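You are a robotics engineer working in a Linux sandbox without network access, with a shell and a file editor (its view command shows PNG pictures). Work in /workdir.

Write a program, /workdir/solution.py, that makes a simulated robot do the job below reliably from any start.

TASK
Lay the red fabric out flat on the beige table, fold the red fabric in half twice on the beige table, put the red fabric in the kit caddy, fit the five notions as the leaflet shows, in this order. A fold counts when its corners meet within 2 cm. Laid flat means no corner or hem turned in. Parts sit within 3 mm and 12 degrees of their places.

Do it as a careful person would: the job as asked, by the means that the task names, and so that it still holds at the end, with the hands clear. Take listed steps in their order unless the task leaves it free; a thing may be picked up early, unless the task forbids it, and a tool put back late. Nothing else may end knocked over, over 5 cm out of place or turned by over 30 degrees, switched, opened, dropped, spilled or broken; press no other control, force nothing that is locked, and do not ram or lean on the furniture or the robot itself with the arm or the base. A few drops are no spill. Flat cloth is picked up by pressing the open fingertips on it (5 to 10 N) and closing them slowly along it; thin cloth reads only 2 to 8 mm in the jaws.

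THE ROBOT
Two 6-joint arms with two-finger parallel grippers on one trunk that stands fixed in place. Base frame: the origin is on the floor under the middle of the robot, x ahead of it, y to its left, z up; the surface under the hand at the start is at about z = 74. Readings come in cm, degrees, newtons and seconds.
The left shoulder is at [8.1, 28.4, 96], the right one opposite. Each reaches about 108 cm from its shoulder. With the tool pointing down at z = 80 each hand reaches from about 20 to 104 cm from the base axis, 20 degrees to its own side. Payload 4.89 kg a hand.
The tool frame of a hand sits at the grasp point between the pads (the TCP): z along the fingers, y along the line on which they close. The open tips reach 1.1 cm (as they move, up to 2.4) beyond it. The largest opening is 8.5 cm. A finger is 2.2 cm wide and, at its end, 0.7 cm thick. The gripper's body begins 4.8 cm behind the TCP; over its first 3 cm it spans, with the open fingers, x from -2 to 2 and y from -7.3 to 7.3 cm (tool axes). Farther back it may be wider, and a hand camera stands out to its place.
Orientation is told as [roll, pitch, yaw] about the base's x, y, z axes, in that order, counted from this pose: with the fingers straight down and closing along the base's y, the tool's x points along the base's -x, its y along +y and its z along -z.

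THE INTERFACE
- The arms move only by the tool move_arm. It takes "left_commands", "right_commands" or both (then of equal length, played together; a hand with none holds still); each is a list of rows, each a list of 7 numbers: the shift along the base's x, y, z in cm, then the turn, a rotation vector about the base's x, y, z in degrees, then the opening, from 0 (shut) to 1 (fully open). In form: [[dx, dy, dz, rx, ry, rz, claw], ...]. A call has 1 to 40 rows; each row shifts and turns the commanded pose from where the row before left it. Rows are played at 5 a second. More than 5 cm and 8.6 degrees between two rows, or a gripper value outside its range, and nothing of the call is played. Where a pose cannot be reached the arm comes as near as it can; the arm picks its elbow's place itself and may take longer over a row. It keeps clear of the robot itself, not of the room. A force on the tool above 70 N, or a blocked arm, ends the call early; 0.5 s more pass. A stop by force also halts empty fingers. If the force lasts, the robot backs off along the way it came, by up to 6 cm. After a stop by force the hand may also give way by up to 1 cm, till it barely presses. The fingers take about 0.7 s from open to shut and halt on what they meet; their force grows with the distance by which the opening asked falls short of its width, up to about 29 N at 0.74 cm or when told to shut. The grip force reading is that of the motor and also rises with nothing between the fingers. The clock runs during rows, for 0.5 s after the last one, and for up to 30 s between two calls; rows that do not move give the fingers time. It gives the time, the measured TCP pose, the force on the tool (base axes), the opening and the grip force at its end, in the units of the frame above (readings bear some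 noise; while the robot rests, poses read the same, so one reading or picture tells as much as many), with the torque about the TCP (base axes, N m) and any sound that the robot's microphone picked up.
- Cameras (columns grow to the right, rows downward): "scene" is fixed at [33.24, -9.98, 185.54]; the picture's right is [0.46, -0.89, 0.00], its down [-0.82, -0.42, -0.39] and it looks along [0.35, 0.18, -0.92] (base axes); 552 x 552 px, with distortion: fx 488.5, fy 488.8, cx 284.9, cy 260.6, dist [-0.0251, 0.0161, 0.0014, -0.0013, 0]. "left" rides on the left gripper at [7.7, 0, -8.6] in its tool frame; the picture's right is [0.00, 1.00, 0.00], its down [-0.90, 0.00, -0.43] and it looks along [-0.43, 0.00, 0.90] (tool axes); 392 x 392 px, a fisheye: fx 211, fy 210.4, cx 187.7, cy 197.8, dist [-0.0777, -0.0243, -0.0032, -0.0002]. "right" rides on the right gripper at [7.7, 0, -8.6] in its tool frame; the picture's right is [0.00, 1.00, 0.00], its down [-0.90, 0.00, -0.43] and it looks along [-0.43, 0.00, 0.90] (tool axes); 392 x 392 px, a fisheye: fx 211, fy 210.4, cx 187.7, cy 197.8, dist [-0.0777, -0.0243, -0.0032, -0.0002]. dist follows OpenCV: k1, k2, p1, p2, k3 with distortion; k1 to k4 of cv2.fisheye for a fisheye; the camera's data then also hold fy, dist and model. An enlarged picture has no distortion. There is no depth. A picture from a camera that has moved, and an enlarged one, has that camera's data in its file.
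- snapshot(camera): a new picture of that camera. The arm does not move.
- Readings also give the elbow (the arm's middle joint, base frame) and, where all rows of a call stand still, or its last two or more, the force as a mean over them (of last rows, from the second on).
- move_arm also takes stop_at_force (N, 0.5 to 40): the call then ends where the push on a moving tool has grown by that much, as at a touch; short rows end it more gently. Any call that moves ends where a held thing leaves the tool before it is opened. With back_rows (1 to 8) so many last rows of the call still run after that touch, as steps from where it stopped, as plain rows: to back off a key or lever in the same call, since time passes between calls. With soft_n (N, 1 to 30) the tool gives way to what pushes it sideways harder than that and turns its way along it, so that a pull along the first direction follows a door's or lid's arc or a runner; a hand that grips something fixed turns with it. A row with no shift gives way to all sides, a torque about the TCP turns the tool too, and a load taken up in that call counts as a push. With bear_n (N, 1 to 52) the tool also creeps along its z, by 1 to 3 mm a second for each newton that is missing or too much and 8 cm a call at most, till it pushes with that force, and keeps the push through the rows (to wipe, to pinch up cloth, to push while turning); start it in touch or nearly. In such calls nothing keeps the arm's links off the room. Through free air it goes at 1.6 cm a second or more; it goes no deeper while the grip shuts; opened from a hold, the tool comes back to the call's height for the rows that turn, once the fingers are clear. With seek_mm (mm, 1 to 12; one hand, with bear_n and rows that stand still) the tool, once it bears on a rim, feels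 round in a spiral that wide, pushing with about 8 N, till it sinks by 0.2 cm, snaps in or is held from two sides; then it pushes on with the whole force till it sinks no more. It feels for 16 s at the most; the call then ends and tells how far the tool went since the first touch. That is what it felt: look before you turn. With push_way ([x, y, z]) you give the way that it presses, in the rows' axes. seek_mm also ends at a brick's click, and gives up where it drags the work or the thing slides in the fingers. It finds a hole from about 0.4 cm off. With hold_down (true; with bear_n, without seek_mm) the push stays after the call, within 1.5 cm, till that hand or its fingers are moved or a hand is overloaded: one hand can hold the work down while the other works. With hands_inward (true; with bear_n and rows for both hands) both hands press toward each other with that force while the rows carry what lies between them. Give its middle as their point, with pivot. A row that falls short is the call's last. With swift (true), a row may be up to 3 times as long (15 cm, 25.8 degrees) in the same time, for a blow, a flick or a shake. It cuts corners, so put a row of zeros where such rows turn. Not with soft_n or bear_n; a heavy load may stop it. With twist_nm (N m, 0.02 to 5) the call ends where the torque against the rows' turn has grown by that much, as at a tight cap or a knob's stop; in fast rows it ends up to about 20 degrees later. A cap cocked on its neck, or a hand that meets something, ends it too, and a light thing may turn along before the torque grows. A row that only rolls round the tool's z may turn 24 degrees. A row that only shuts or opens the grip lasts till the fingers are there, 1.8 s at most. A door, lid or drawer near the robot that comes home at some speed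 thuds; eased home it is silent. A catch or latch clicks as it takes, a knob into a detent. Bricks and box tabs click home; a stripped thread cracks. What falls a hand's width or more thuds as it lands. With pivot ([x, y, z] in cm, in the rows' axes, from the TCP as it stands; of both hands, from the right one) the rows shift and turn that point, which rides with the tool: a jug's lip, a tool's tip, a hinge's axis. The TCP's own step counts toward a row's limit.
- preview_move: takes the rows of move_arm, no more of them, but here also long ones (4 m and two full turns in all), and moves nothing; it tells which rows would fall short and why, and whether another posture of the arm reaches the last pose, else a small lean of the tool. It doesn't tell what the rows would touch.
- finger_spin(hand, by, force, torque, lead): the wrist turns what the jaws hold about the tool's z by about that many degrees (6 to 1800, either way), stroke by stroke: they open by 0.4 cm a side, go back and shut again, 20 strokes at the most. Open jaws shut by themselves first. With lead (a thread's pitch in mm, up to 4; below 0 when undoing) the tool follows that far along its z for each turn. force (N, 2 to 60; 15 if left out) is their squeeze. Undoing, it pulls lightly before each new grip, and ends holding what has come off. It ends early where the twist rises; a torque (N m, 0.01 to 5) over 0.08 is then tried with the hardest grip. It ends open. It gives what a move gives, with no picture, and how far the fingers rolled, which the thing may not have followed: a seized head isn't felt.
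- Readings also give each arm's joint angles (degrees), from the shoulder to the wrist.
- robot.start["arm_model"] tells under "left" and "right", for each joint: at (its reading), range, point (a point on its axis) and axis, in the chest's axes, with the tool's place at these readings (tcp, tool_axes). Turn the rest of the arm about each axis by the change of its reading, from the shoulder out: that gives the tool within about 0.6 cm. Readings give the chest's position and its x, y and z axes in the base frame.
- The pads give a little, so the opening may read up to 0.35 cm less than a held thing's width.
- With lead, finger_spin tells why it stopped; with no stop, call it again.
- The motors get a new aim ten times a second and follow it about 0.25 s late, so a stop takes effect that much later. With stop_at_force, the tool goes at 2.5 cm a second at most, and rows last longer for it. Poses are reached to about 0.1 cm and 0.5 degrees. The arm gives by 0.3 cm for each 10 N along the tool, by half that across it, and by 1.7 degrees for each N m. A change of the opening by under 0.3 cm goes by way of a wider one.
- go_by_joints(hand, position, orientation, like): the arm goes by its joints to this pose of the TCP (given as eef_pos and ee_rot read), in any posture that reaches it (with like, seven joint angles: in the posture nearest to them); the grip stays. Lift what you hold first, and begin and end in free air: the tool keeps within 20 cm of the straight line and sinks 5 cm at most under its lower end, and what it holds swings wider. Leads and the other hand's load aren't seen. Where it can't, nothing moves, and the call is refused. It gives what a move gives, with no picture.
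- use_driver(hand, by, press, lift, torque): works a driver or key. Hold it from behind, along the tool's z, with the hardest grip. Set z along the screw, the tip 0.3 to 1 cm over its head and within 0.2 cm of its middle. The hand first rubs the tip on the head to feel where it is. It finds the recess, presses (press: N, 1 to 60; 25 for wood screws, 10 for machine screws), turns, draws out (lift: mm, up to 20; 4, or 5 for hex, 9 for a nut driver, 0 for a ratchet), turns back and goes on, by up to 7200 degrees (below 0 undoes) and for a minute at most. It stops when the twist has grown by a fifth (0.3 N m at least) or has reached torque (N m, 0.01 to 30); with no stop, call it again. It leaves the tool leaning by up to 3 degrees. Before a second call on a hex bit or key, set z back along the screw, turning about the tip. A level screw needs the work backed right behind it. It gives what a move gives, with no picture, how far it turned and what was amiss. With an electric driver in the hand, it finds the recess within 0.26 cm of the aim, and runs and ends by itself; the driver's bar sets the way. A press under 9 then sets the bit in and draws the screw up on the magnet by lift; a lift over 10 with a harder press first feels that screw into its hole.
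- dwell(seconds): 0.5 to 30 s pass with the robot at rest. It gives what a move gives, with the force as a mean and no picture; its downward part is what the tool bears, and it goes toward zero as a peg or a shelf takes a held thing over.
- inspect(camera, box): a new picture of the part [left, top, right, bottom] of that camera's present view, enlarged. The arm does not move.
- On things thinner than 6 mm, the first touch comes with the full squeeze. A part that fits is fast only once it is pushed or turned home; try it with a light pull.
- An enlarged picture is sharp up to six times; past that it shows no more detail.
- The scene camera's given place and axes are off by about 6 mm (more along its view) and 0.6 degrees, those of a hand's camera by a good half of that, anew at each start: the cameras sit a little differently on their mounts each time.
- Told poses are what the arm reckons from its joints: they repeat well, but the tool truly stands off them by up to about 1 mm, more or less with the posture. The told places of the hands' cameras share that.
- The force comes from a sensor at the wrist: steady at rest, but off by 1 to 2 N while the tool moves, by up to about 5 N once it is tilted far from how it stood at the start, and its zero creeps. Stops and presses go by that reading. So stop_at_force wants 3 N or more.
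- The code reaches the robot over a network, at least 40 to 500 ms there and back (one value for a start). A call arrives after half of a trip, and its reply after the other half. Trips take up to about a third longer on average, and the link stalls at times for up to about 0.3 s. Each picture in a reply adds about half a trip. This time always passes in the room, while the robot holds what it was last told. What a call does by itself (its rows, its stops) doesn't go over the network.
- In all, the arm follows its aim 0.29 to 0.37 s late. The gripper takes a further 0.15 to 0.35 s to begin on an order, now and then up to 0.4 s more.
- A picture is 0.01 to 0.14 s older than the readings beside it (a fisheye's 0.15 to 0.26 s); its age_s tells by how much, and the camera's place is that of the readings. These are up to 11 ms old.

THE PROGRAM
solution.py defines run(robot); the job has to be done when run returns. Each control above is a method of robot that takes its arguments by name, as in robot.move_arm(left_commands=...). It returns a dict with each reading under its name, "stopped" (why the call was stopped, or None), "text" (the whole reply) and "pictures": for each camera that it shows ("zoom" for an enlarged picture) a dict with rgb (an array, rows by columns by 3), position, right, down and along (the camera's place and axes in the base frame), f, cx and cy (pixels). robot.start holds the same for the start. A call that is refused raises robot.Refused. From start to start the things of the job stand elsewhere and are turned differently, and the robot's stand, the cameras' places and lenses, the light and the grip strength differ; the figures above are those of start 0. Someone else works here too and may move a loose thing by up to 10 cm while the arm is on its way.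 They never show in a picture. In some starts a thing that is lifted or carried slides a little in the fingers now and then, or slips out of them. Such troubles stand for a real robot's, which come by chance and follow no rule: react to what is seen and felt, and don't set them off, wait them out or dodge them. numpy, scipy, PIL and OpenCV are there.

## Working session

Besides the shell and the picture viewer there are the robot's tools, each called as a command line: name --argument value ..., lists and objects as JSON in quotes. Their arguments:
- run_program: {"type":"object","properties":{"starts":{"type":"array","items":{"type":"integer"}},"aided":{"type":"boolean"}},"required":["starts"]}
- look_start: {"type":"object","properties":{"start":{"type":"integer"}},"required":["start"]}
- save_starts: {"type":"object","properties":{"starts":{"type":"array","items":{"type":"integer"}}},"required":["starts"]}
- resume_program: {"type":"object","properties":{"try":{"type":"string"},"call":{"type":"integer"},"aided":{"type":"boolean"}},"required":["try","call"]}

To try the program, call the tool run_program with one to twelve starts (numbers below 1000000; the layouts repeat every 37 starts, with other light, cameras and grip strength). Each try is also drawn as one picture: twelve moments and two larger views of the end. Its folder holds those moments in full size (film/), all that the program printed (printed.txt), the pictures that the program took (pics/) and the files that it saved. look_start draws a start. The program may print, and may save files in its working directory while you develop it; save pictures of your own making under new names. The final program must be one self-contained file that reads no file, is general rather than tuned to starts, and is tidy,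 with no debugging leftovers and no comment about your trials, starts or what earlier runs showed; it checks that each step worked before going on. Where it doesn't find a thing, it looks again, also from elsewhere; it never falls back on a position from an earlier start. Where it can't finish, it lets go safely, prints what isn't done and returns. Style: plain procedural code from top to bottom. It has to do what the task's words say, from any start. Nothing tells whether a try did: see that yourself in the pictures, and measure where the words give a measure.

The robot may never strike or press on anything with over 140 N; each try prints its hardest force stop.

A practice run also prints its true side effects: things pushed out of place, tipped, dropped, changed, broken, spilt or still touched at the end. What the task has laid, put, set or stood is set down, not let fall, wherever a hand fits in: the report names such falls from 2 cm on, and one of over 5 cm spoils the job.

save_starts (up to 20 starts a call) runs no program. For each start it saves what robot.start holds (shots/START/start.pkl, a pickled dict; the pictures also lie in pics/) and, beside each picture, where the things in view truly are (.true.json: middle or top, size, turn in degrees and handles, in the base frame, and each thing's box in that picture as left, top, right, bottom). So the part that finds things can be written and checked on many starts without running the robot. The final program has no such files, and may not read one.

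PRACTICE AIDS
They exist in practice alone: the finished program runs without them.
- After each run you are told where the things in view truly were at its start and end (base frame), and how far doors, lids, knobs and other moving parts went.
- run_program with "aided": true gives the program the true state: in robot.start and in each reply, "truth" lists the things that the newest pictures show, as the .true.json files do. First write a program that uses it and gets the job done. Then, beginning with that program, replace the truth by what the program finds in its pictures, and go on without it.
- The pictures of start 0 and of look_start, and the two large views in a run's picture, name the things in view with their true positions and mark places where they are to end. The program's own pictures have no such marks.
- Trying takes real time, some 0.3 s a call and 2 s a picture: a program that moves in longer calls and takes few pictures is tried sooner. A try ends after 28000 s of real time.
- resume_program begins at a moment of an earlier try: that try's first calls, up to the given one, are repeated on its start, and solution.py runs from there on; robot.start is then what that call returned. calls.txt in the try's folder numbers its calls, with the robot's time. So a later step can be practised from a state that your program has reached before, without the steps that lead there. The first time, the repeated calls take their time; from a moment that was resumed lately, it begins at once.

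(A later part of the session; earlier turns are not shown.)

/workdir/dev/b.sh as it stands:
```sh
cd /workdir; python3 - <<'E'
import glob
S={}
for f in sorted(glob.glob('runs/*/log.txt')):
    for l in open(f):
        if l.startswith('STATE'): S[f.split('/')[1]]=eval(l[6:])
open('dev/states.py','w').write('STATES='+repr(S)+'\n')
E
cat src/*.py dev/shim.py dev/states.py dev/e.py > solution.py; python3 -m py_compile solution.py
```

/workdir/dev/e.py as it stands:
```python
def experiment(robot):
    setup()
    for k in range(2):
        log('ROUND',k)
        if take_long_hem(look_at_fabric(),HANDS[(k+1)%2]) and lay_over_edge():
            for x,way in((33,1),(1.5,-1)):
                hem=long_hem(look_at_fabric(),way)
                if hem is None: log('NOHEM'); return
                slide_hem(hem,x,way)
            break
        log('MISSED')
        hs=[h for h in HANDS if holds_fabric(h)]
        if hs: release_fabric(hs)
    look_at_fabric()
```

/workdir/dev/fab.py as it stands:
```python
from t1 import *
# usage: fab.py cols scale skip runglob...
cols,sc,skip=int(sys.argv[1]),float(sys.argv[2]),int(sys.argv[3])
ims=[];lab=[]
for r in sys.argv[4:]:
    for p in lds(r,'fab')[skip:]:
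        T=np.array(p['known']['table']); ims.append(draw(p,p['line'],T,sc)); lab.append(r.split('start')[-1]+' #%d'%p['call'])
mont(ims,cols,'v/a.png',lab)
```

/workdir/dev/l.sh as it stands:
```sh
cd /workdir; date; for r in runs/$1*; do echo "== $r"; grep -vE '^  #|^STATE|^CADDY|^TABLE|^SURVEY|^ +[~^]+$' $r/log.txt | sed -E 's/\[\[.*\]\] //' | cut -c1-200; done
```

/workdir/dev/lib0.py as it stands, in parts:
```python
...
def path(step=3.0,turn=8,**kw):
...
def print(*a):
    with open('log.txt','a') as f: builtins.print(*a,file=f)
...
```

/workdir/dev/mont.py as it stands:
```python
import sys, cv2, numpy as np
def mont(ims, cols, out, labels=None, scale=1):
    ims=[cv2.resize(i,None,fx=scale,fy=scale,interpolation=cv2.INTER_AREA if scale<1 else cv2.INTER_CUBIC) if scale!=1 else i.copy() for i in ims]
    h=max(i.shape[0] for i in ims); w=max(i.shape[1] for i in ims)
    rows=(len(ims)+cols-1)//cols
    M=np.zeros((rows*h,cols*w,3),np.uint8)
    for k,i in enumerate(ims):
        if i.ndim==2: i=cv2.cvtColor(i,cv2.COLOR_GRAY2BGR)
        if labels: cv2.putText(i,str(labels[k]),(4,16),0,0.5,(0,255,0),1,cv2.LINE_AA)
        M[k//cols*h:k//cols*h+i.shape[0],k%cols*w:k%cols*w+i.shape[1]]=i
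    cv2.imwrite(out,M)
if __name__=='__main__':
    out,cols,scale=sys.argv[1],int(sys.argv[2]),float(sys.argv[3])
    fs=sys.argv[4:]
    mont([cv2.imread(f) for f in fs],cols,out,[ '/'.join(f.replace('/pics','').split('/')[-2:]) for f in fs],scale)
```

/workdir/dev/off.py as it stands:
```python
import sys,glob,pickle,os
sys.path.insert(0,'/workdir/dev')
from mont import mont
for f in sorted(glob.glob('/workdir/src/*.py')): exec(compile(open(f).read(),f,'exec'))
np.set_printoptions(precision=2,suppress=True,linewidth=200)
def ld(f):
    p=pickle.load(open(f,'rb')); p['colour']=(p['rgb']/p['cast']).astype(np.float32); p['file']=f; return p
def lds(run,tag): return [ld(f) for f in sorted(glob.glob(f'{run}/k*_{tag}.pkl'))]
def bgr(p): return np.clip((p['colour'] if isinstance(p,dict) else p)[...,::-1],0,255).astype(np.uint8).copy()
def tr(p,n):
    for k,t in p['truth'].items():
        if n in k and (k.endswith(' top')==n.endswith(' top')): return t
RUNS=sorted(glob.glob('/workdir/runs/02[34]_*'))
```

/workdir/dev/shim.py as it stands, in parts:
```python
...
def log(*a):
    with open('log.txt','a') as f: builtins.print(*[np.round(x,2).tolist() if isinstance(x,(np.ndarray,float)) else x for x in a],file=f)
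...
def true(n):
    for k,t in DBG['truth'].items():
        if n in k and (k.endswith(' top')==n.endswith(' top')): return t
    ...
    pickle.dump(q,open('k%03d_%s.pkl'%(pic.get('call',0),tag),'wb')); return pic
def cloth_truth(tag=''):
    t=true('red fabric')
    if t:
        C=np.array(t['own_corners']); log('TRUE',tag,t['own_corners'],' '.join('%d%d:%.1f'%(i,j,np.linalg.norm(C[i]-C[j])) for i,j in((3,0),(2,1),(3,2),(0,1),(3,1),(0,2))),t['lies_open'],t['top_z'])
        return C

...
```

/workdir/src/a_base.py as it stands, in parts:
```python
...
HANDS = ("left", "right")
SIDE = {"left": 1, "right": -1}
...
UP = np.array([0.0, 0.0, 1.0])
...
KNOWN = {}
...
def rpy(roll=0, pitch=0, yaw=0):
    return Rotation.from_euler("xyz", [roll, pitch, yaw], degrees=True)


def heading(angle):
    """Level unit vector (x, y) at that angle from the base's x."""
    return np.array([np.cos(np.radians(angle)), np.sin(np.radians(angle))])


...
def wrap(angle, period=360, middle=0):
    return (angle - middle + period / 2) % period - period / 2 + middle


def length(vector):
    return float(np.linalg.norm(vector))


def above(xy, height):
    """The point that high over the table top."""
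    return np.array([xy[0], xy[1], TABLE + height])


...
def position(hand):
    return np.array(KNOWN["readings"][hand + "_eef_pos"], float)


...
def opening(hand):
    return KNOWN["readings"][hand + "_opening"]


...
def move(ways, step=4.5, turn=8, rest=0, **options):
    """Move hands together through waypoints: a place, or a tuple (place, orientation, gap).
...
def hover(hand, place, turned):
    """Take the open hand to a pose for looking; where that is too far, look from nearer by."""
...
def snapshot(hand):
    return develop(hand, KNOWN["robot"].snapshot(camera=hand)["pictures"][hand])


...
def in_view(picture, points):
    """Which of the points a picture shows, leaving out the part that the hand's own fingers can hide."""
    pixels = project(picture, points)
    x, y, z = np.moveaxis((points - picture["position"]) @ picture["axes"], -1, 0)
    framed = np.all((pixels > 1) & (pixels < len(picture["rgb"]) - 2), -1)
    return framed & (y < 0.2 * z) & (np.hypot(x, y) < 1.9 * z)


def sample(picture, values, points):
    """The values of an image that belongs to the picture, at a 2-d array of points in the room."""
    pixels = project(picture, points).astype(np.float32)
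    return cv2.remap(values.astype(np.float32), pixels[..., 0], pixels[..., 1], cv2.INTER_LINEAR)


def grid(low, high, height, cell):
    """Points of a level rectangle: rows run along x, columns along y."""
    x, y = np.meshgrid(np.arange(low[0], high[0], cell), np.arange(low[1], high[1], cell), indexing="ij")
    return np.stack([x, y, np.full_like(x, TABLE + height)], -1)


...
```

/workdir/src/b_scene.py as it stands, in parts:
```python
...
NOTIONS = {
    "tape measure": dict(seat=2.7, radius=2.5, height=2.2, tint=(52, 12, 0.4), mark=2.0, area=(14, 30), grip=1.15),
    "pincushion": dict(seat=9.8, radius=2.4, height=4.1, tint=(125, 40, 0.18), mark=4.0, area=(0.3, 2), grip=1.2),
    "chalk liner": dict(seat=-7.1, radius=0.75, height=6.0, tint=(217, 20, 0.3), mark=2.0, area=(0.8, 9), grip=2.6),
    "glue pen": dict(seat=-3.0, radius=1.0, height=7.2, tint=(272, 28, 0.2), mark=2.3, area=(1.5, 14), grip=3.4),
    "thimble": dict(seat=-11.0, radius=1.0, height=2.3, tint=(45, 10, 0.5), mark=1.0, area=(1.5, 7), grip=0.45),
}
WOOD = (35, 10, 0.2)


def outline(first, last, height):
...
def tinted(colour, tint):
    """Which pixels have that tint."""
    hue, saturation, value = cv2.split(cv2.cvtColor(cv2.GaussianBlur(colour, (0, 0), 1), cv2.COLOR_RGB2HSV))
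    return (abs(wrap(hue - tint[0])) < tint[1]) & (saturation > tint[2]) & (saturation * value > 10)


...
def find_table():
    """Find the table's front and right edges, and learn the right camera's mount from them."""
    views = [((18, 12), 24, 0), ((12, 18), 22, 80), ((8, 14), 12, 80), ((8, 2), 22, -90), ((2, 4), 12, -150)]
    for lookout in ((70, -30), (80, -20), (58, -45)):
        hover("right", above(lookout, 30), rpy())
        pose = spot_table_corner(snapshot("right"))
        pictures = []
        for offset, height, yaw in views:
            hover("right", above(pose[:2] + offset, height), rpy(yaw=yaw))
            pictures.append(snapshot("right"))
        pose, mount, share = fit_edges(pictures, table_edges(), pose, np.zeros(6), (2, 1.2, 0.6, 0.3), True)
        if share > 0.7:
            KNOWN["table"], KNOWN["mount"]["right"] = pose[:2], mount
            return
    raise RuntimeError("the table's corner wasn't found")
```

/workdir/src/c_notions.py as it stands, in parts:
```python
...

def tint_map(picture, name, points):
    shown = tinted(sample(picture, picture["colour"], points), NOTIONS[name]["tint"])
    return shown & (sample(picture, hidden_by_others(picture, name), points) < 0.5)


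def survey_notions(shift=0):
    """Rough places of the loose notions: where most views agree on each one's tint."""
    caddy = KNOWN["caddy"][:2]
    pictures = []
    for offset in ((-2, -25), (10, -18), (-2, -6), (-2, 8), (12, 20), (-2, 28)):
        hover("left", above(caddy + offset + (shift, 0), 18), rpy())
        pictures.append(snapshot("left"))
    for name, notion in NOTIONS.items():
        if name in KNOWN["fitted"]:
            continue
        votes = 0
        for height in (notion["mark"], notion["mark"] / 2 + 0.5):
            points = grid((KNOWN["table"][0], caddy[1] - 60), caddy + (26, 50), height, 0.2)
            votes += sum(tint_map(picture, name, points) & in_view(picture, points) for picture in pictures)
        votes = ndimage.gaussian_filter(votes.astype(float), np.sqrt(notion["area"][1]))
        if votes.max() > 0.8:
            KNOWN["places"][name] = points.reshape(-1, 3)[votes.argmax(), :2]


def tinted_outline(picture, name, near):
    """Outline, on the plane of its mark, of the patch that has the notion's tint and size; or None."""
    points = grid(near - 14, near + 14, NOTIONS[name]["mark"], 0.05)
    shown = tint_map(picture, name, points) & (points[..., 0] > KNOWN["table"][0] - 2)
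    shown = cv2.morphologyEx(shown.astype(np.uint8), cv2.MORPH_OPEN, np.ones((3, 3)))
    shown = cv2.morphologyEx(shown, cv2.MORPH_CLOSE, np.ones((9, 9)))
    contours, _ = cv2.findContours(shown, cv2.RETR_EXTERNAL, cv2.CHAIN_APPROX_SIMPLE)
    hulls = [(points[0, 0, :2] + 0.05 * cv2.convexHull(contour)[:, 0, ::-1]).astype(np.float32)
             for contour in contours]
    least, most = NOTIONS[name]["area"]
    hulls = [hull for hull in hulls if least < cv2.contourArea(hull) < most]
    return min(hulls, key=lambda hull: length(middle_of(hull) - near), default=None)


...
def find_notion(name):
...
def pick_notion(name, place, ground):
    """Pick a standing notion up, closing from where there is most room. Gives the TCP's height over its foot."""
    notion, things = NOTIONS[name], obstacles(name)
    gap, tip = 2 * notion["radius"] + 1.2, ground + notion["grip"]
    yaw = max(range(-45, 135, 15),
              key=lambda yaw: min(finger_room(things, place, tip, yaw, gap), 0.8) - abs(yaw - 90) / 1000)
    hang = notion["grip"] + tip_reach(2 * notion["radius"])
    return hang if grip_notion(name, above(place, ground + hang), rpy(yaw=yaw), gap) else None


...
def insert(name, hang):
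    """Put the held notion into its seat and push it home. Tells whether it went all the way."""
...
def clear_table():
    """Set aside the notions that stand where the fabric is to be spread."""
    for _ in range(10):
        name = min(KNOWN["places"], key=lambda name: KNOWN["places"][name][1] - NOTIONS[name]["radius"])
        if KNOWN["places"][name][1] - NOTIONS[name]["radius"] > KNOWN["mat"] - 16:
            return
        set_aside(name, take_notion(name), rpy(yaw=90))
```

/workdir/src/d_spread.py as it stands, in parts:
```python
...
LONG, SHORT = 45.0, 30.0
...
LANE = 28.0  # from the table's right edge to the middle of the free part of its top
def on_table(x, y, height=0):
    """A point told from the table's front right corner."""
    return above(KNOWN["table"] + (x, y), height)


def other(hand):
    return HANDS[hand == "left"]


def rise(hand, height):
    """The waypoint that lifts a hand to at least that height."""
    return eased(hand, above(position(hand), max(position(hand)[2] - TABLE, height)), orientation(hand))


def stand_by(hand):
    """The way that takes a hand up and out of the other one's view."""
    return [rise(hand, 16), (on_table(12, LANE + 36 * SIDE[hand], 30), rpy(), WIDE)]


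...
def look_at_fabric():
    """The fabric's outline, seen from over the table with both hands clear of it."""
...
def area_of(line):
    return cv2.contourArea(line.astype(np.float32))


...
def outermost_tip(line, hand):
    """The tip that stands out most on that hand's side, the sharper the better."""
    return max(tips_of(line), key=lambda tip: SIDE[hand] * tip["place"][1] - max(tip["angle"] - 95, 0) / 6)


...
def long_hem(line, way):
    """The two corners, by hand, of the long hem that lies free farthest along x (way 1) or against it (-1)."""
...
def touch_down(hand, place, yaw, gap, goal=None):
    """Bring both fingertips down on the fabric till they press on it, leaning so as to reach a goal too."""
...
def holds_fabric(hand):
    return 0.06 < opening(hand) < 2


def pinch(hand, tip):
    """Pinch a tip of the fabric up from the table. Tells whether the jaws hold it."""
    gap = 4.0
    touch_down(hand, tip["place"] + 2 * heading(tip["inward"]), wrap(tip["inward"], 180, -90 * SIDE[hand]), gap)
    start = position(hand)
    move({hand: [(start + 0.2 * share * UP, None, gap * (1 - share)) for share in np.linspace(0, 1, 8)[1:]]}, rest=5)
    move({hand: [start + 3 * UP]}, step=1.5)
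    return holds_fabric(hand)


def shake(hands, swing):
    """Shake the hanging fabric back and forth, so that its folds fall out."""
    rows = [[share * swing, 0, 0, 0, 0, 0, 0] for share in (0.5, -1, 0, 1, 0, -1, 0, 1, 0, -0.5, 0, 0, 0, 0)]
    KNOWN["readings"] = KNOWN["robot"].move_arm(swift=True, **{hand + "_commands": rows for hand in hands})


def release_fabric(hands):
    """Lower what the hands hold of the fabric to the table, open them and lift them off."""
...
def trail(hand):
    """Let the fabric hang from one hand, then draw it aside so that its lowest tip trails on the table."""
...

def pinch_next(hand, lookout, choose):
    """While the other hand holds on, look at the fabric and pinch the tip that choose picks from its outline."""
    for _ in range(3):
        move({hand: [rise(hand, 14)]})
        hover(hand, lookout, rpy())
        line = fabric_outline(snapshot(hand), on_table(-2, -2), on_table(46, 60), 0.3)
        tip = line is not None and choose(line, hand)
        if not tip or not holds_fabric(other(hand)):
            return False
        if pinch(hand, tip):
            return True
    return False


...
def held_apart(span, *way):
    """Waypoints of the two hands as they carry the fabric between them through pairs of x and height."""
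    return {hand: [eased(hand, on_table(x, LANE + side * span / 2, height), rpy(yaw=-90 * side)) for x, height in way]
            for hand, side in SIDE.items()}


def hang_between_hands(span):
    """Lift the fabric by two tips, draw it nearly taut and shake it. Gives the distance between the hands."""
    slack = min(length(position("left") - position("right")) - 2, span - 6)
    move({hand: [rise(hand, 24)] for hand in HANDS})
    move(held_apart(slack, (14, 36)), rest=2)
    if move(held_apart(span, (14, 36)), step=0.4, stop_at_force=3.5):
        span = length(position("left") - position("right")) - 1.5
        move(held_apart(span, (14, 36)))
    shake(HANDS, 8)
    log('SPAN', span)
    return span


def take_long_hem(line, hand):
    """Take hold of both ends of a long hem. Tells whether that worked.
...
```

View /workdir/runs/027_start12/film.png

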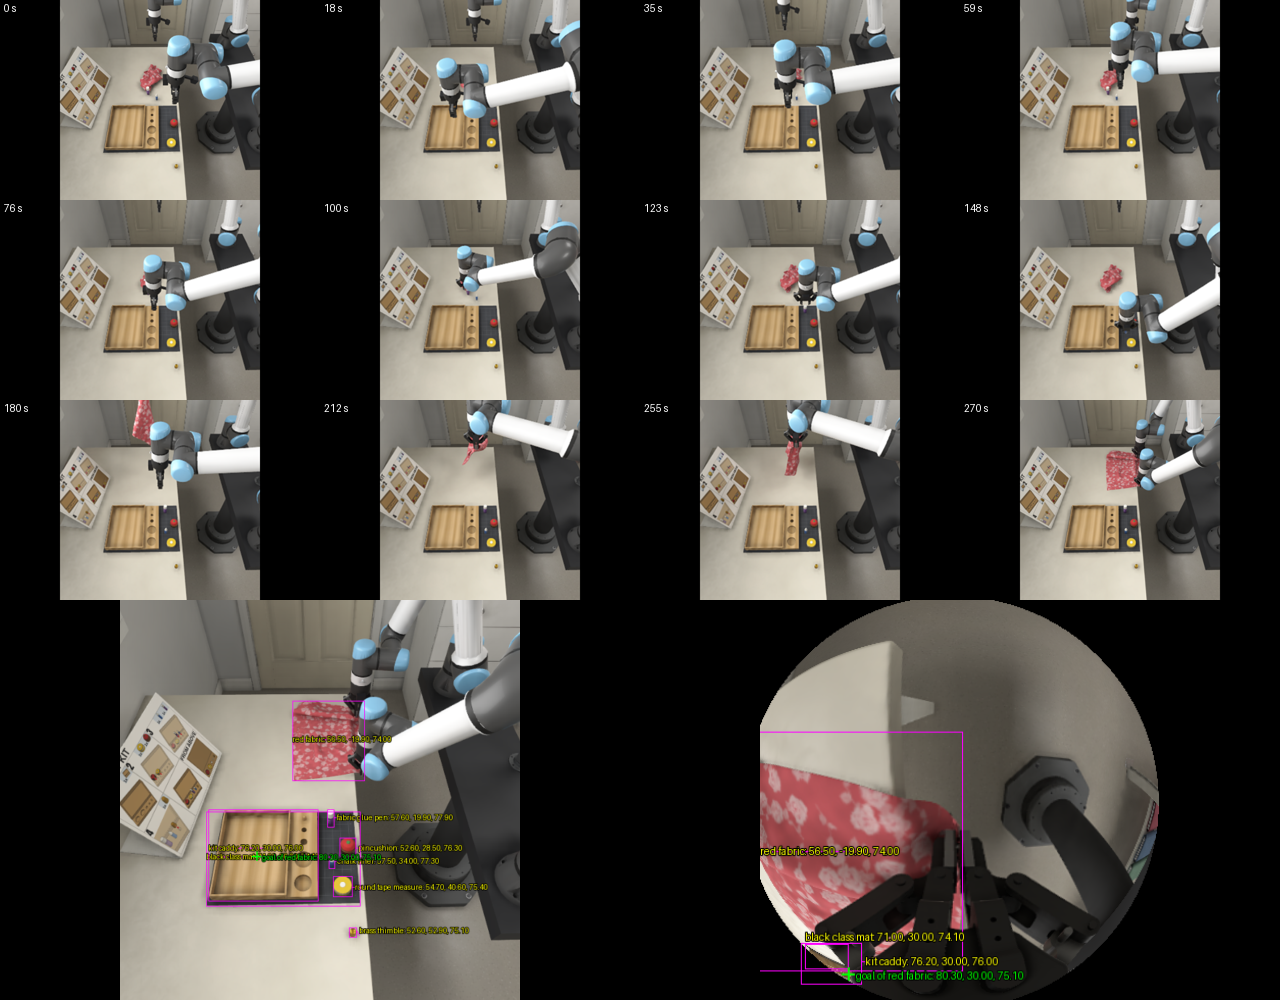

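```bash
cd /workdir && cat > dev/t2.py <<'EOF'
from off import *
ims=[];lab=[]
for r in RUNS:
    p=lds(r,'heap')[0]; c=np.array(tr(p,'red fabric')['own_corners'][3][:2])
    ims.append(bgr(1.3*sample(p,p['colour'],grid(c-(6,2),c+(7,11),0.3,1/24)))); lab.append(r.split('_')[-1])
ims.append(cv2.resize(cv2.imread('runs/027_start1/pics/033_right.png'),(312,312))); lab.append('1 table')
for n in ('062','065','069'): ims.append(cv2.resize(cv2.imread('runs/027_start17/pics/%s_left.png'%n),(312,312))); lab.append('17 '+n)
mont(ims,4,'v/a.png',lab)
EOF
python3 dev/t2.py
```

```text
(no output)
```

View /workdir/v/a.png

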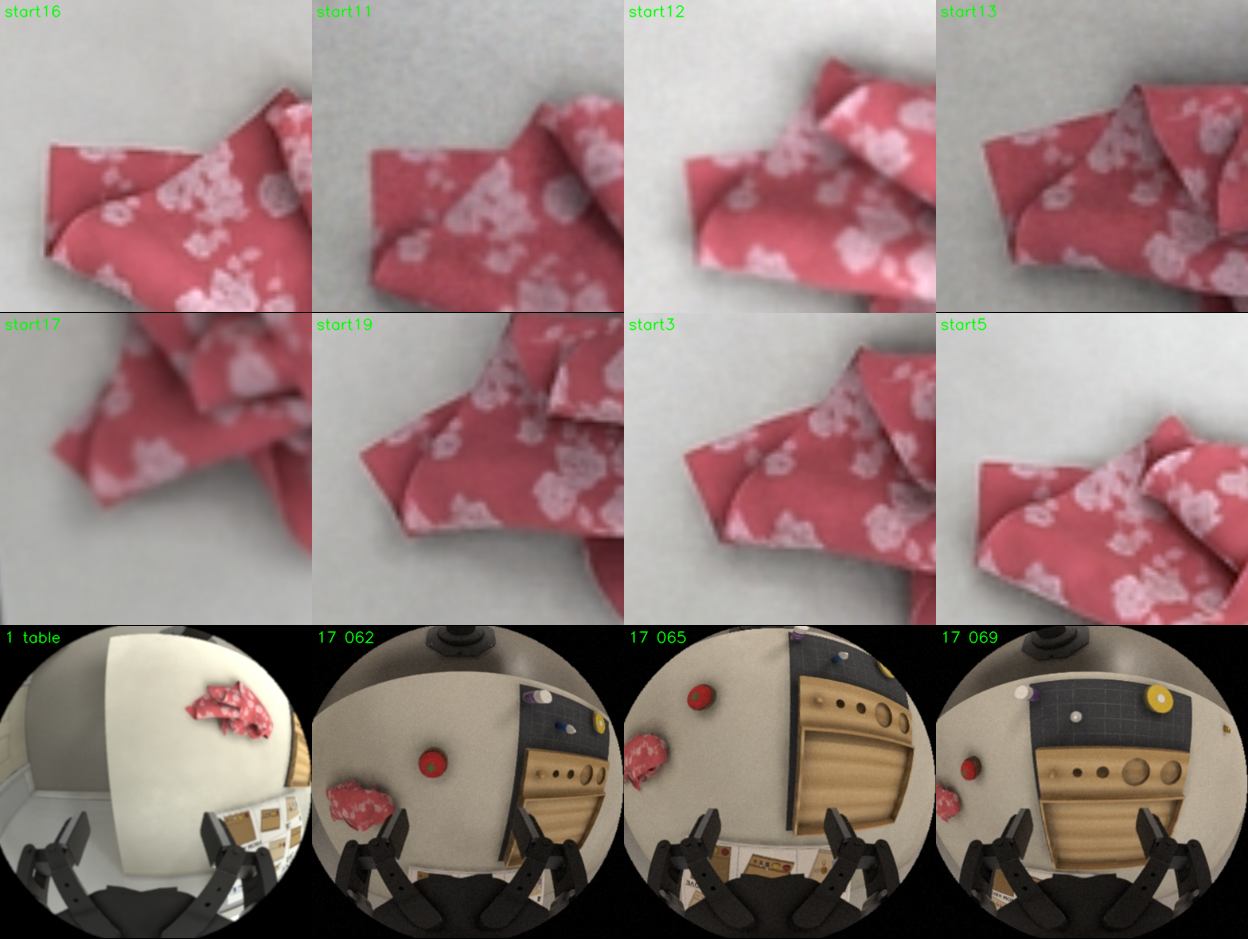

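```bash
cd /workdir && cat > dev/t2.py <<'EOF'
from off import *
for r in RUNS:
    ps=lds(r,'survey'); out=[]
    c=np.array(tr(ps[0],'kit caddy')['centre'][:2]); t=np.array(tr(ps[-1],'pincushion')['centre'][:2])
    pts=grid(c-(27.6,60),c+(15,50),2.6,0.2); near=np.linalg.norm(pts[...,:2]-t,axis=-1)<4
    for sat in (0.6,0.64,0.68,0.72):
        v=sum(tinted(sample(p,p['colour'],pts),(359,12,sat))&in_view(p,pts) for p in ps); n=sum(in_view(p,pts) for p in ps)
        v=ndimage.gaussian_filter(v/(n+1.0),5.8); out.append('%.2f/%.2f'%(v[near].max(),v[~near].max()))
    v=0
    for p in ps:
        col=sample(p,p['colour'],pts); v=v+tinted(col,(359,12,0.5))*in_view(p,pts)*((1-col.min(-1)/(col.max(-1)+1))**4)
    v=ndimage.gaussian_filter(v/(n+1.0),5.8); out.append('%.2f/%.2f'%(v[near].max(),v[~near].max()))
    print(r[-8:],len(ps),out)
EOF
python3 dev/t2.py
```

```text
_start16 3 ['0.43/0.04', '0.36/0.03', '0.21/0.01', '0.02/0.00', '0.10/0.04']
_start11 3 ['0.47/0.09', '0.42/0.06', '0.33/0.03', '0.14/0.01', '0.12/0.05']
_start12 3 ['0.33/0.05', '0.24/0.03', '0.11/0.01', '0.00/0.00', '0.08/0.03']
_start13 3 ['0.39/0.06', '0.30/0.02', '0.18/0.01', '0.00/0.00', '0.10/0.05']
_start17 3 ['0.45/0.05', '0.41/0.04', '0.31/0.03', '0.11/0.01', '0.12/0.04']
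_start19 3 ['0.40/0.03', '0.34/0.03', '0.23/0.02', '0.03/0.00', '0.10/0.04']
4_start3 3 ['0.39/0.04', '0.28/0.03', '0.13/0.01', '0.00/0.00', '0.09/0.05']
4_start5 3 ['0.42/0.08', '0.34/0.07', '0.14/0.02', '0.00/0.00', '0.10/0.04']
```

```bash
cd /workdir && python3 - <<'EOF'
def sub(f,*prs):
    s=open(f).read()
    for a,b in prs:
        assert a in s,(f,a); s=s.replace(a,b)
    open(f,'w').write(s)
open('/workdir/dev/ed.py','w').write('''def sub(f,*prs):
    f='/workdir/'+f; s=open(f).read()
    for a,b in prs:
        assert a in s,(f,a); s=s.replace(a,b)
    open(f,'w').write(s)
def fn(f,name,new):
    import re
    f='/workdir/'+f; s=open(f).read()
    a=s.index('def %s('%name); m=re.search(r'\\n\\n\\n',s[a:]); b=a+m.start() if m else len(s.rstrip('\\n'))
    s=s[:a]+new.strip('\\n')+s[b:] if new.strip() else s[:a-3]+s[b:]
    open(f,'w').write(s)
''')
sub('src/c_notions.py',
('''def tint_map(picture, name, points):
    shown = tinted(sample(picture, picture["colour"], points), NOTIONS[name]["tint"])''','''def tint_map(picture, name, points, tint):
    shown = tinted(sample(picture, picture["colour"], points), tint)'''),
('''        votes = 0
''','''        votes, tint = 0, TOMATO if name == "pincushion" else notion["tint"]
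'''),
("tint_map(picture, name, points) & in_view","tint_map(picture, name, points, tint) & in_view"),
('np.sqrt(notion["area"][1])','2 * notion["radius"] + 1'),
("tint_map(picture, name, points) & (points",'tint_map(picture, name, points, NOTIONS[name]["tint"]) & (points'),
('''    for _ in range(10):
        name = min(KNOWN''','''    for name in NOTIONS:
        if name not in KNOWN["places"]:
            find_notion(name)
    for _ in range(10):
        name = min(KNOWN'''))
sub('src/b_scene.py',('WOOD = (35, 10, 0.2)\n','WOOD = (35, 10, 0.2)\nTOMATO = (359, 12, 0.6)\n'),
('''((70, -30), (80, -20), (58, -45)):
        hover("right", above(lookout, 30), rpy())''','''((0, -62), (6, -52), (-8, -70)):
        hover("right", above(KNOWN["caddy"][:2] + lookout, 30), rpy())'''))
EOF
python3 - <<'EOF'
import sys; sys.path.insert(0,'/workdir/dev')
from ed import *
f='src/d_spread.py'
fn(f,'pinch','''
def pinch(hand, tip):
    """Pinch a tip of the fabric up from the table. Tells whether the jaws hold it."""
    gap = 3.0
    touch_down(hand, tip["place"] + 1.4 * heading(tip["inward"]), wrap(tip["inward"], 180, -90 * SIDE[hand]), gap)
    start = position(hand)
    move({hand: [(start + 0.15 * share * UP, None, gap * (1 - share)) for share in np.linspace(0, 1, 7)[1:]]}, rest=5)
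    move({hand: [start + 3 * UP]}, step=1.5)
    cloth_truth('pinch %s %s'%(hand,opening(hand)),hand)
    return holds_fabric(hand)
''')
fn(f,'hang_between_hands','''
def hang_between_hands(span):
    """Lift the fabric by two tips, draw it nearly taut and shake it. Gives the distance between the hands."""
    slack = min(length(position("left") - position("right")) - 2, span - 6)
    move({hand: [rise(hand, 24)] for hand in HANDS})
    move(held_apart(slack, (14, 36)), rest=2)
    if move(held_apart(span, (14, 36)), step=0.4, stop_at_force=3.5):
        span = length(position("left") - position("right")) - 1
        move(held_apart(span, (14, 36)))
    shake(HANDS, 8)
    log('SPAN', span)
    return span if all(map(holds_fabric, HANDS)) else 0
''')
fn(f,'take_long_hem','''
def hang_by_long_hem(line, hand):
    """Hold the fabric up by both ends of a long hem. Gives the distance between the hands, or 0.

    Where no such hem shows, the hand lifts one tip and the other takes the corner that hangs lowest. Laid
    down by this diagonal, the fabric shows its other two corners.
    """
    hem, helper = long_hem(line, -1), other(hand)
    if hem and area_of(line) > 0.7 * LONG * SHORT:
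        move({"right": stand_by("right")})
        return pinch("left", hem["left"]) and pinch("right", hem["right"]) and hang_between_hands(LONG - 3)
    move({helper: stand_by(helper)})
    if not pinch(hand, outermost_tip(line, hand)):
        return 0
    for _ in range(3):
        if not (trail(hand) and pinch_next(helper, outermost_tip)):
            return 0
        span = hang_between_hands(np.hypot(LONG, SHORT) - 5.5)
        if not span:
            return 0
        move(held_apart(span, (-3, 32), (-3, 18), (9, 7), (29, 5)), step=3)
        release_fabric([hand])
        span = pinch_next(hand, hem_end) and hang_between_hands(LONG - 3)
        if span > LONG - 6.5 or not span:
            return span
        move({helper: [(None, None, 4.0)]}, rest=4)
        move({helper: stand_by(helper)})
    return 0
''')
fn(f,'lay_over_edge','''
def lay_over_edge(span):
    """Draw the hanging fabric toward the robot over the table, and let the held hem hang free over the edge."""
    move(held_apart(span, (32, 35), (32, 34), (22, 22), (6, 9), (-3, 4), (-4, 1)), step=2.5)
    move({hand: [(None, None, 3.0)] for hand in HANDS}, rest=4)
    move({hand: [position(hand) + (-1, 4 * side, 1), position(hand) + (-1, 4 * side, 12)]
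          for hand, side in SIDE.items()}, step=1.5)
''')
sub(f,('def pinch_next(hand, lookout, choose)','def pinch_next(hand, choose)'),('hover(hand, lookout, rpy())','hover(hand, on_table(20, LANE + 13 * SIDE[hand], 24), rpy())'))
sub('dev/shim.py',('''def cloth_truth(tag=''):
''','''def cloth_truth(tag='',hand=None):
    if hand:
        if not KNOWN['robot'].start.get('truth'): return
        KNOWN['robot'].snapshot(camera=hand); C=np.array(true('red fabric')['own_corners']); d=np.linalg.norm(C-position(hand)+[0,0,2.4],axis=1); log(tag,'corner',d.argmin(),d.min()); return
'''))
sub('dev/e.py',('if take_long_hem(look_at_fabric(),HANDS[(k+1)%2]) and lay_over_edge():','span=hang_by_long_hem(look_at_fabric(),HANDS[(k+1)%2])\n        if span:\n            lay_over_edge(span)'))
EOF
bash dev/b.sh
```

```text
(no output)
```

run_program --starts '[1,12,16,17]' --aided true

```text
start 1: the program ran to its end; ended at 234 s after 116 calls; force stops 0; side effects: none; picture: runs/028_start1/film.png
truly, at the start (base frame, cm): red fabric middle [60.2, -6.3, 76.2], its own corners [[67.5, -11.2, 74.6], [58.5, 4.8, 74.6], [62.2, -9.7, 78.7], [61.6, -21.8, 74.1]], 20% lying open; beige table top [81.5, 32.0, 74.0], turned 90.0 degrees; kit caddy top [70.3, 35.0, 75.1], turned -90.0 degrees; fabric glue pen middle [53.1, 55.3, 77.6], turned -159.0 degrees; round tape measure middle [45.8, 40.8, 75.4], turned -90.0 degrees; brass thimble middle [47.3, 64.6, 75.1], turned 3.0 degrees; pincushion middle [43.0, 26.6, 76.3], turned -43.0 degrees; chalk liner middle [48.3, 33.8, 77.3], turned 168.0 degrees; kit caddy middle [66.2, 35.0, 76.0], turned -90.0 degrees; black class mat middle [61.0, 35.0, 74.1], turned -90.0 degrees
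truly, at the end (base frame, cm): red fabric middle [41.5, -15.0, 70.5], its own corners [[37.9, -33.3, 67.4], [40.5, -0.2, 58.1], [38.6, -19.3, 57.3], [60.5, -28.9, 74.1]], 34% lying open; beige table top [81.5, 32.0, 74.0], turned 90.0 degrees; kit caddy top [70.3, 35.0, 75.1], turned -90.0 degrees; fabric glue pen middle [53.1, 55.3, 77.6], turned -159.0 degrees; round tape measure middle [45.8, 40.8, 75.4], turned -90.0 degrees; brass thimble middle [47.3, 64.6, 75.1], turned 3.0 degrees; pincushion middle [43.0, 26.6, 76.3], turned -43.0 degrees; chalk liner middle [48.3, 33.8, 77.3], turned 168.0 degrees; black class mat middle [61.0, 35.0, 74.1], turned -90.0 degrees; kit caddy middle [66.2, 35.0, 76.0], turned -90.0 degrees

start 12: the program ran to its end; ended at 363 s after 155 calls; force stops 0; side effects: none; picture: runs/028_start12/film.png
truly, at the start (base frame, cm): red fabric middle [67.4, -7.9, 76.3], its own corners [[72.6, -13.9, 75.8], [69.8, 4.3, 74.2], [68.0, -12.8, 79.3], [63.4, -22.3, 74.1]], 19% lying open; beige table top [91.5, 27.0, 74.0], turned 90.0 degrees; kit caddy top [80.3, 30.0, 75.1], turned -90.0 degrees; fabric glue pen middle [68.7, 5.3, 77.6], turned 121.0 degrees; round tape measure middle [54.7, 40.6, 75.4], turned -54.0 degrees; brass thimble middle [52.6, 52.9, 75.1], turned -92.0 degrees; pincushion middle [52.6, 28.5, 76.3], turned 12.0 degrees; chalk liner middle [62.9, 9.9, 77.0], turned 21.0 degrees; black class mat middle [71.0, 30.0, 74.1], turned -90.0 degrees; kit caddy middle [76.2, 30.0, 76.0], turned -90.0 degrees
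truly, at the end (base frame, cm): red fabric middle [67.8, -2.5, 74.9], its own corners [[71.7, -14.1, 75.3], [69.0, 12.1, 74.3], [67.8, 13.6, 74.1], [68.3, -27.3, 74.1]], 40% lying open; beige table top [91.5, 27.0, 74.0], turned 90.0 degrees; kit caddy top [80.3, 30.0, 75.1], turned -90.0 degrees; fabric glue pen middle [57.6, 19.9, 77.9], turned 121.0 degrees; round tape measure middle [54.7, 40.6, 75.4], turned -54.0 degrees; brass thimble middle [52.6, 52.9, 75.1], turned -92.0 degrees; pincushion middle [52.6, 28.5, 76.3], turned 12.0 degrees; chalk liner middle [57.6, 33.9, 77.3], turned 21.0 degrees; black class mat middle [71.0, 30.0, 74.1], turned -90.0 degrees; kit caddy middle [76.2, 30.0, 76.0], turned -90.0 degrees

start 16: the program ran to its end; ended at 211 s after 115 calls; force stops 0; side effects: none; picture: runs/028_start16/film.png
truly, at the start (base frame, cm): red fabric middle [83.6, -15.5, 76.2], its own corners [[88.9, -21.0, 76.0], [85.4, -6.0, 74.6], [80.5, -19.4, 79.1], [75.9, -30.0, 74.1]], 20% lying open; beige table top [101.5, 22.0, 74.0], turned 90.0 degrees; kit caddy top [90.3, 25.0, 75.1], turned -90.0 degrees; fabric glue pen middle [68.6, 48.8, 77.6], turned 111.0 degrees; round tape measure middle [65.0, 9.2, 75.3], turned -61.0 degrees; brass thimble middle [65.1, 40.6, 75.3], turned 125.0 degrees; pincushion middle [65.8, 17.9, 76.3], turned -90.0 degrees; chalk liner middle [78.6, -1.6, 77.0], turned -139.0 degrees; black class mat middle [81.0, 25.0, 74.1], turned -90.0 degrees; kit caddy middle [86.2, 25.0, 76.0], turned -90.0 degrees
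truly, at the end (base frame, cm): red fabric middle [83.6, -15.6, 76.1], its own corners [[89.0, -21.1, 75.8], [85.4, -6.0, 74.5], [80.0, -19.2, 78.9], [76.2, -30.4, 74.1]], 21% lying open; beige table top [101.5, 22.0, 74.0], turned 90.0 degrees; kit caddy top [90.3, 25.0, 75.1], turned -90.0 degrees; fabric glue pen middle [68.6, 48.8, 77.6], turned 111.0 degrees; round tape measure middle [65.6, 30.7, 75.4], turned -59.0 degrees; brass thimble middle [65.1, 40.6, 75.3], turned 125.0 degrees; pincushion middle [68.0, 20.0, 76.3], turned -90.0 degrees; chalk liner middle [67.6, 25.0, 77.3], turned -139.0 degrees; leaflet middle [113.9, 7.1, 87.3], turned -92.0 degrees; kit caddy middle [86.2, 25.0, 76.0], turned -90.0 degrees; black class mat middle [81.0, 25.0, 74.1], turned -90.0 degrees
EXC

start 17: the program ran to its end; ended at 408 s after 162 calls; force stops 0; side effects: none; picture: runs/028_start17/film.png
truly, at the start (base frame, cm): red fabric middle [78.4, -24.2, 76.4], its own corners [[87.4, -27.1, 75.1], [73.5, -16.4, 75.6], [82.8, -26.3, 77.5], [82.9, -38.8, 74.1]], 18% lying open; beige table top [96.5, 22.0, 74.0], turned 90.0 degrees; kit caddy top [85.3, 25.0, 75.1], turned -90.0 degrees; fabric glue pen middle [57.5, 11.3, 77.9], turned 66.0 degrees; round tape measure middle [57.6, 31.3, 75.4], turned -57.0 degrees; brass thimble middle [59.0, 53.5, 75.1], turned 107.0 degrees; pincushion middle [69.3, -4.4, 76.0], turned 141.0 degrees; chalk liner middle [61.6, 18.0, 77.3], turned -96.0 degrees; black class mat middle [76.0, 25.0, 74.1], turned -90.0 degrees; kit caddy middle [81.2, 25.0, 76.0], turned -90.0 degrees
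truly, at the end (base frame, cm): red fabric middle [69.8, -22.0, 74.1], its own corners [[54.8, -44.5, 74.4], [54.9, 0.4, 74.2], [84.5, 1.1, 74.1], [84.6, -44.7, 74.1]], 100% lying open; beige table top [96.5, 22.0, 74.0], turned 90.0 degrees; kit caddy top [85.3, 25.0, 75.1], turned -90.0 degrees; fabric glue pen middle [57.5, 11.3, 77.9], turned 66.0 degrees; round tape measure middle [57.6, 31.3, 75.4], turned -57.0 degrees; pincushion middle [67.5, 45.1, 76.0], turned 141.0 degrees; chalk liner middle [61.6, 18.0, 77.3], turned -96.0 degrees; black class mat middle [76.0, 25.0, 74.1], turned -90.0 degrees; kit caddy middle [81.2, 25.0, 76.0], turned -90.0 degrees
```

```bash
cd /workdir && bash dev/l.sh 028; python3 dev/fab.py 5 5 2 runs/028*
```

```text
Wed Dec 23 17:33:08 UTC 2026
== runs/028_start1
TRUE look#47 area 274 30:12.1 21:15.5 32:13.0 01:18.4 31:26.8 02:6.9 0.2 81.1
ROUND 0
TRUE look#70 area 275 30:12.1 21:15.5 32:13.0 01:18.4 31:26.8 02:6.9 0.2 81.1
pinch right 0.16 corner 3 3.07
TRUE look#83 area 460 30:24.1 21:15.9 32:30.7 01:17.1 31:36.0 02:13.8 0.26 99.4
pinch left 0.16 corner 1 1.81
SPAN 48.58
TRUE look#99 area 834 30:29.1 21:27.4 32:40.9 01:39.3 31:51.5 02:15.8 0.59 77.5
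pinch right 0.16 corner 0 1.77
SPAN 38.58
TRUE look#116 area 375 30:24.0 21:19.2 32:29.2 01:34.5 31:38.5 02:17.3 0.34 77.1
NOHEM
real 563.91
== runs/028_start12
TRUE look#47 area 269 30:12.6 21:17.9 32:11.8 01:18.5 31:27.4 02:5.9 0.19 81.7
ROUND 0
TRUE look#103 area 268 30:12.6 21:17.9 32:11.8 01:18.5 31:27.4 02:5.9 0.19 81.7
pinch right 0.0 corner 3 3.76
MISSED
ROUND 1
TRUE look#113 area 280 30:12.2 21:18.2 32:10.9 01:18.5 31:27.8 02:6.9 0.2 81.2
pinch left 0.14 corner 1 2.38
TRUE look#126 area 549 30:13.8 21:20.8 32:40.9 01:34.4 31:46.1 02:28.1 0.33 98.5
pinch right 0.0 corner 3 3.47
TRUE look#135 area 548 30:13.6 21:20.8 32:40.8 01:34.5 31:46.0 02:28.1 0.32 98.5
pinch right 0.0 corner 3 3.5
TRUE look#144 area 547 30:13.5 21:20.8 32:40.7 01:34.5 31:46.0 02:28.1 0.32 98.5
pinch right 0.0 corner 3 3.49
MISSED
TRUE look#155 area 568 30:13.7 21:1.9 32:40.9 01:26.4 31:39.4 02:28.0 0.4 78.0
real 767.91
== runs/028_start16
TRUE look#47 area 295 30:15.9 21:15.0 32:12.6 01:15.5 31:25.8 02:9.1 0.2 80.6
ROUND 0
TRUE look#103 area 295 30:15.9 21:15.0 32:12.6 01:15.5 31:25.8 02:9.1 0.2 80.6
pinch right 0.0 corner 3 3.48
MISSED
ROUND 1
TRUE look#113 area 300 30:15.9 21:14.9 32:12.8 01:15.6 31:26.1 02:9.7 0.21 80.5
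Traceback (most recent call last):
  File "solution.py", line 947, in run
    begin(Spy(robot)); experiment(KNOWN['robot'])
  File "solution.py", line 970, in experiment
    span=hang_by_long_hem(look_at_fabric(),HANDS[(k+1)%2])
  File "solution.py", line 866, in hang_by_long_hem
    if not pinch(hand, outermost_tip(line, hand)):
  File "solution.py", line 778, in pinch
    touch_down(hand, tip["place"] + 1.4 * heading(tip["inward"]), wrap(tip["inward"], 180, -90 * SIDE[hand]), gap)
  File "solution.py", line 766, in touch_down
    move({hand: [rise(hand, 14), (*eased(hand, above(place, 12) + back, turned), gap),
  File "solution.py", line 136, in move
    raise RuntimeError("a pose is out of reach")
RuntimeError: a pose is out of reach

real 302.46
== runs/028_start17
TRUE look#47 area 249 30:12.6 21:13.7 32:13.0 01:17.5 31:24.3 02:5.2 0.18 81.2
ROUND 0
TRUE look#86 area 248 30:12.6 21:13.7 32:13.0 01:17.5 31:24.3 02:5.2 0.18 81.2
pinch right 0.15 corner 3 3.33
TRUE look#99 area 543 30:21.5 21:18.3 32:25.5 01:23.7 31:37.0 02:10.9 0.33 99.6
pinch left 0.0 corner 1 3.28
TRUE look#108 area 544 30:21.5 21:18.5 32:25.5 01:23.9 31:37.1 02:11.0 0.33 99.6
pinch left 0.15 corner 1 1.67
SPAN 48.58
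TRUE look#124 area 835 30:21.8 21:28.0 32:31.9 01:44.2 31:43.8 02:19.6 0.59 77.0
pinch right 0.15 corner 0 1.67
SPAN 42.0
TRUE look#140 area 1040 30:24.6 21:27.1 32:45.7 01:41.9 31:50.0 02:51.6 0.81 75.3
TRUE look#151 area 1334 30:29.8 21:29.2 32:45.0 01:45.8 31:53.9 02:54.4 0.99 75.6
TRUE look#162 area 1334 30:29.8 21:29.6 32:45.8 01:44.9 31:54.0 02:54.4 1.0 75.0
real 976.98
```

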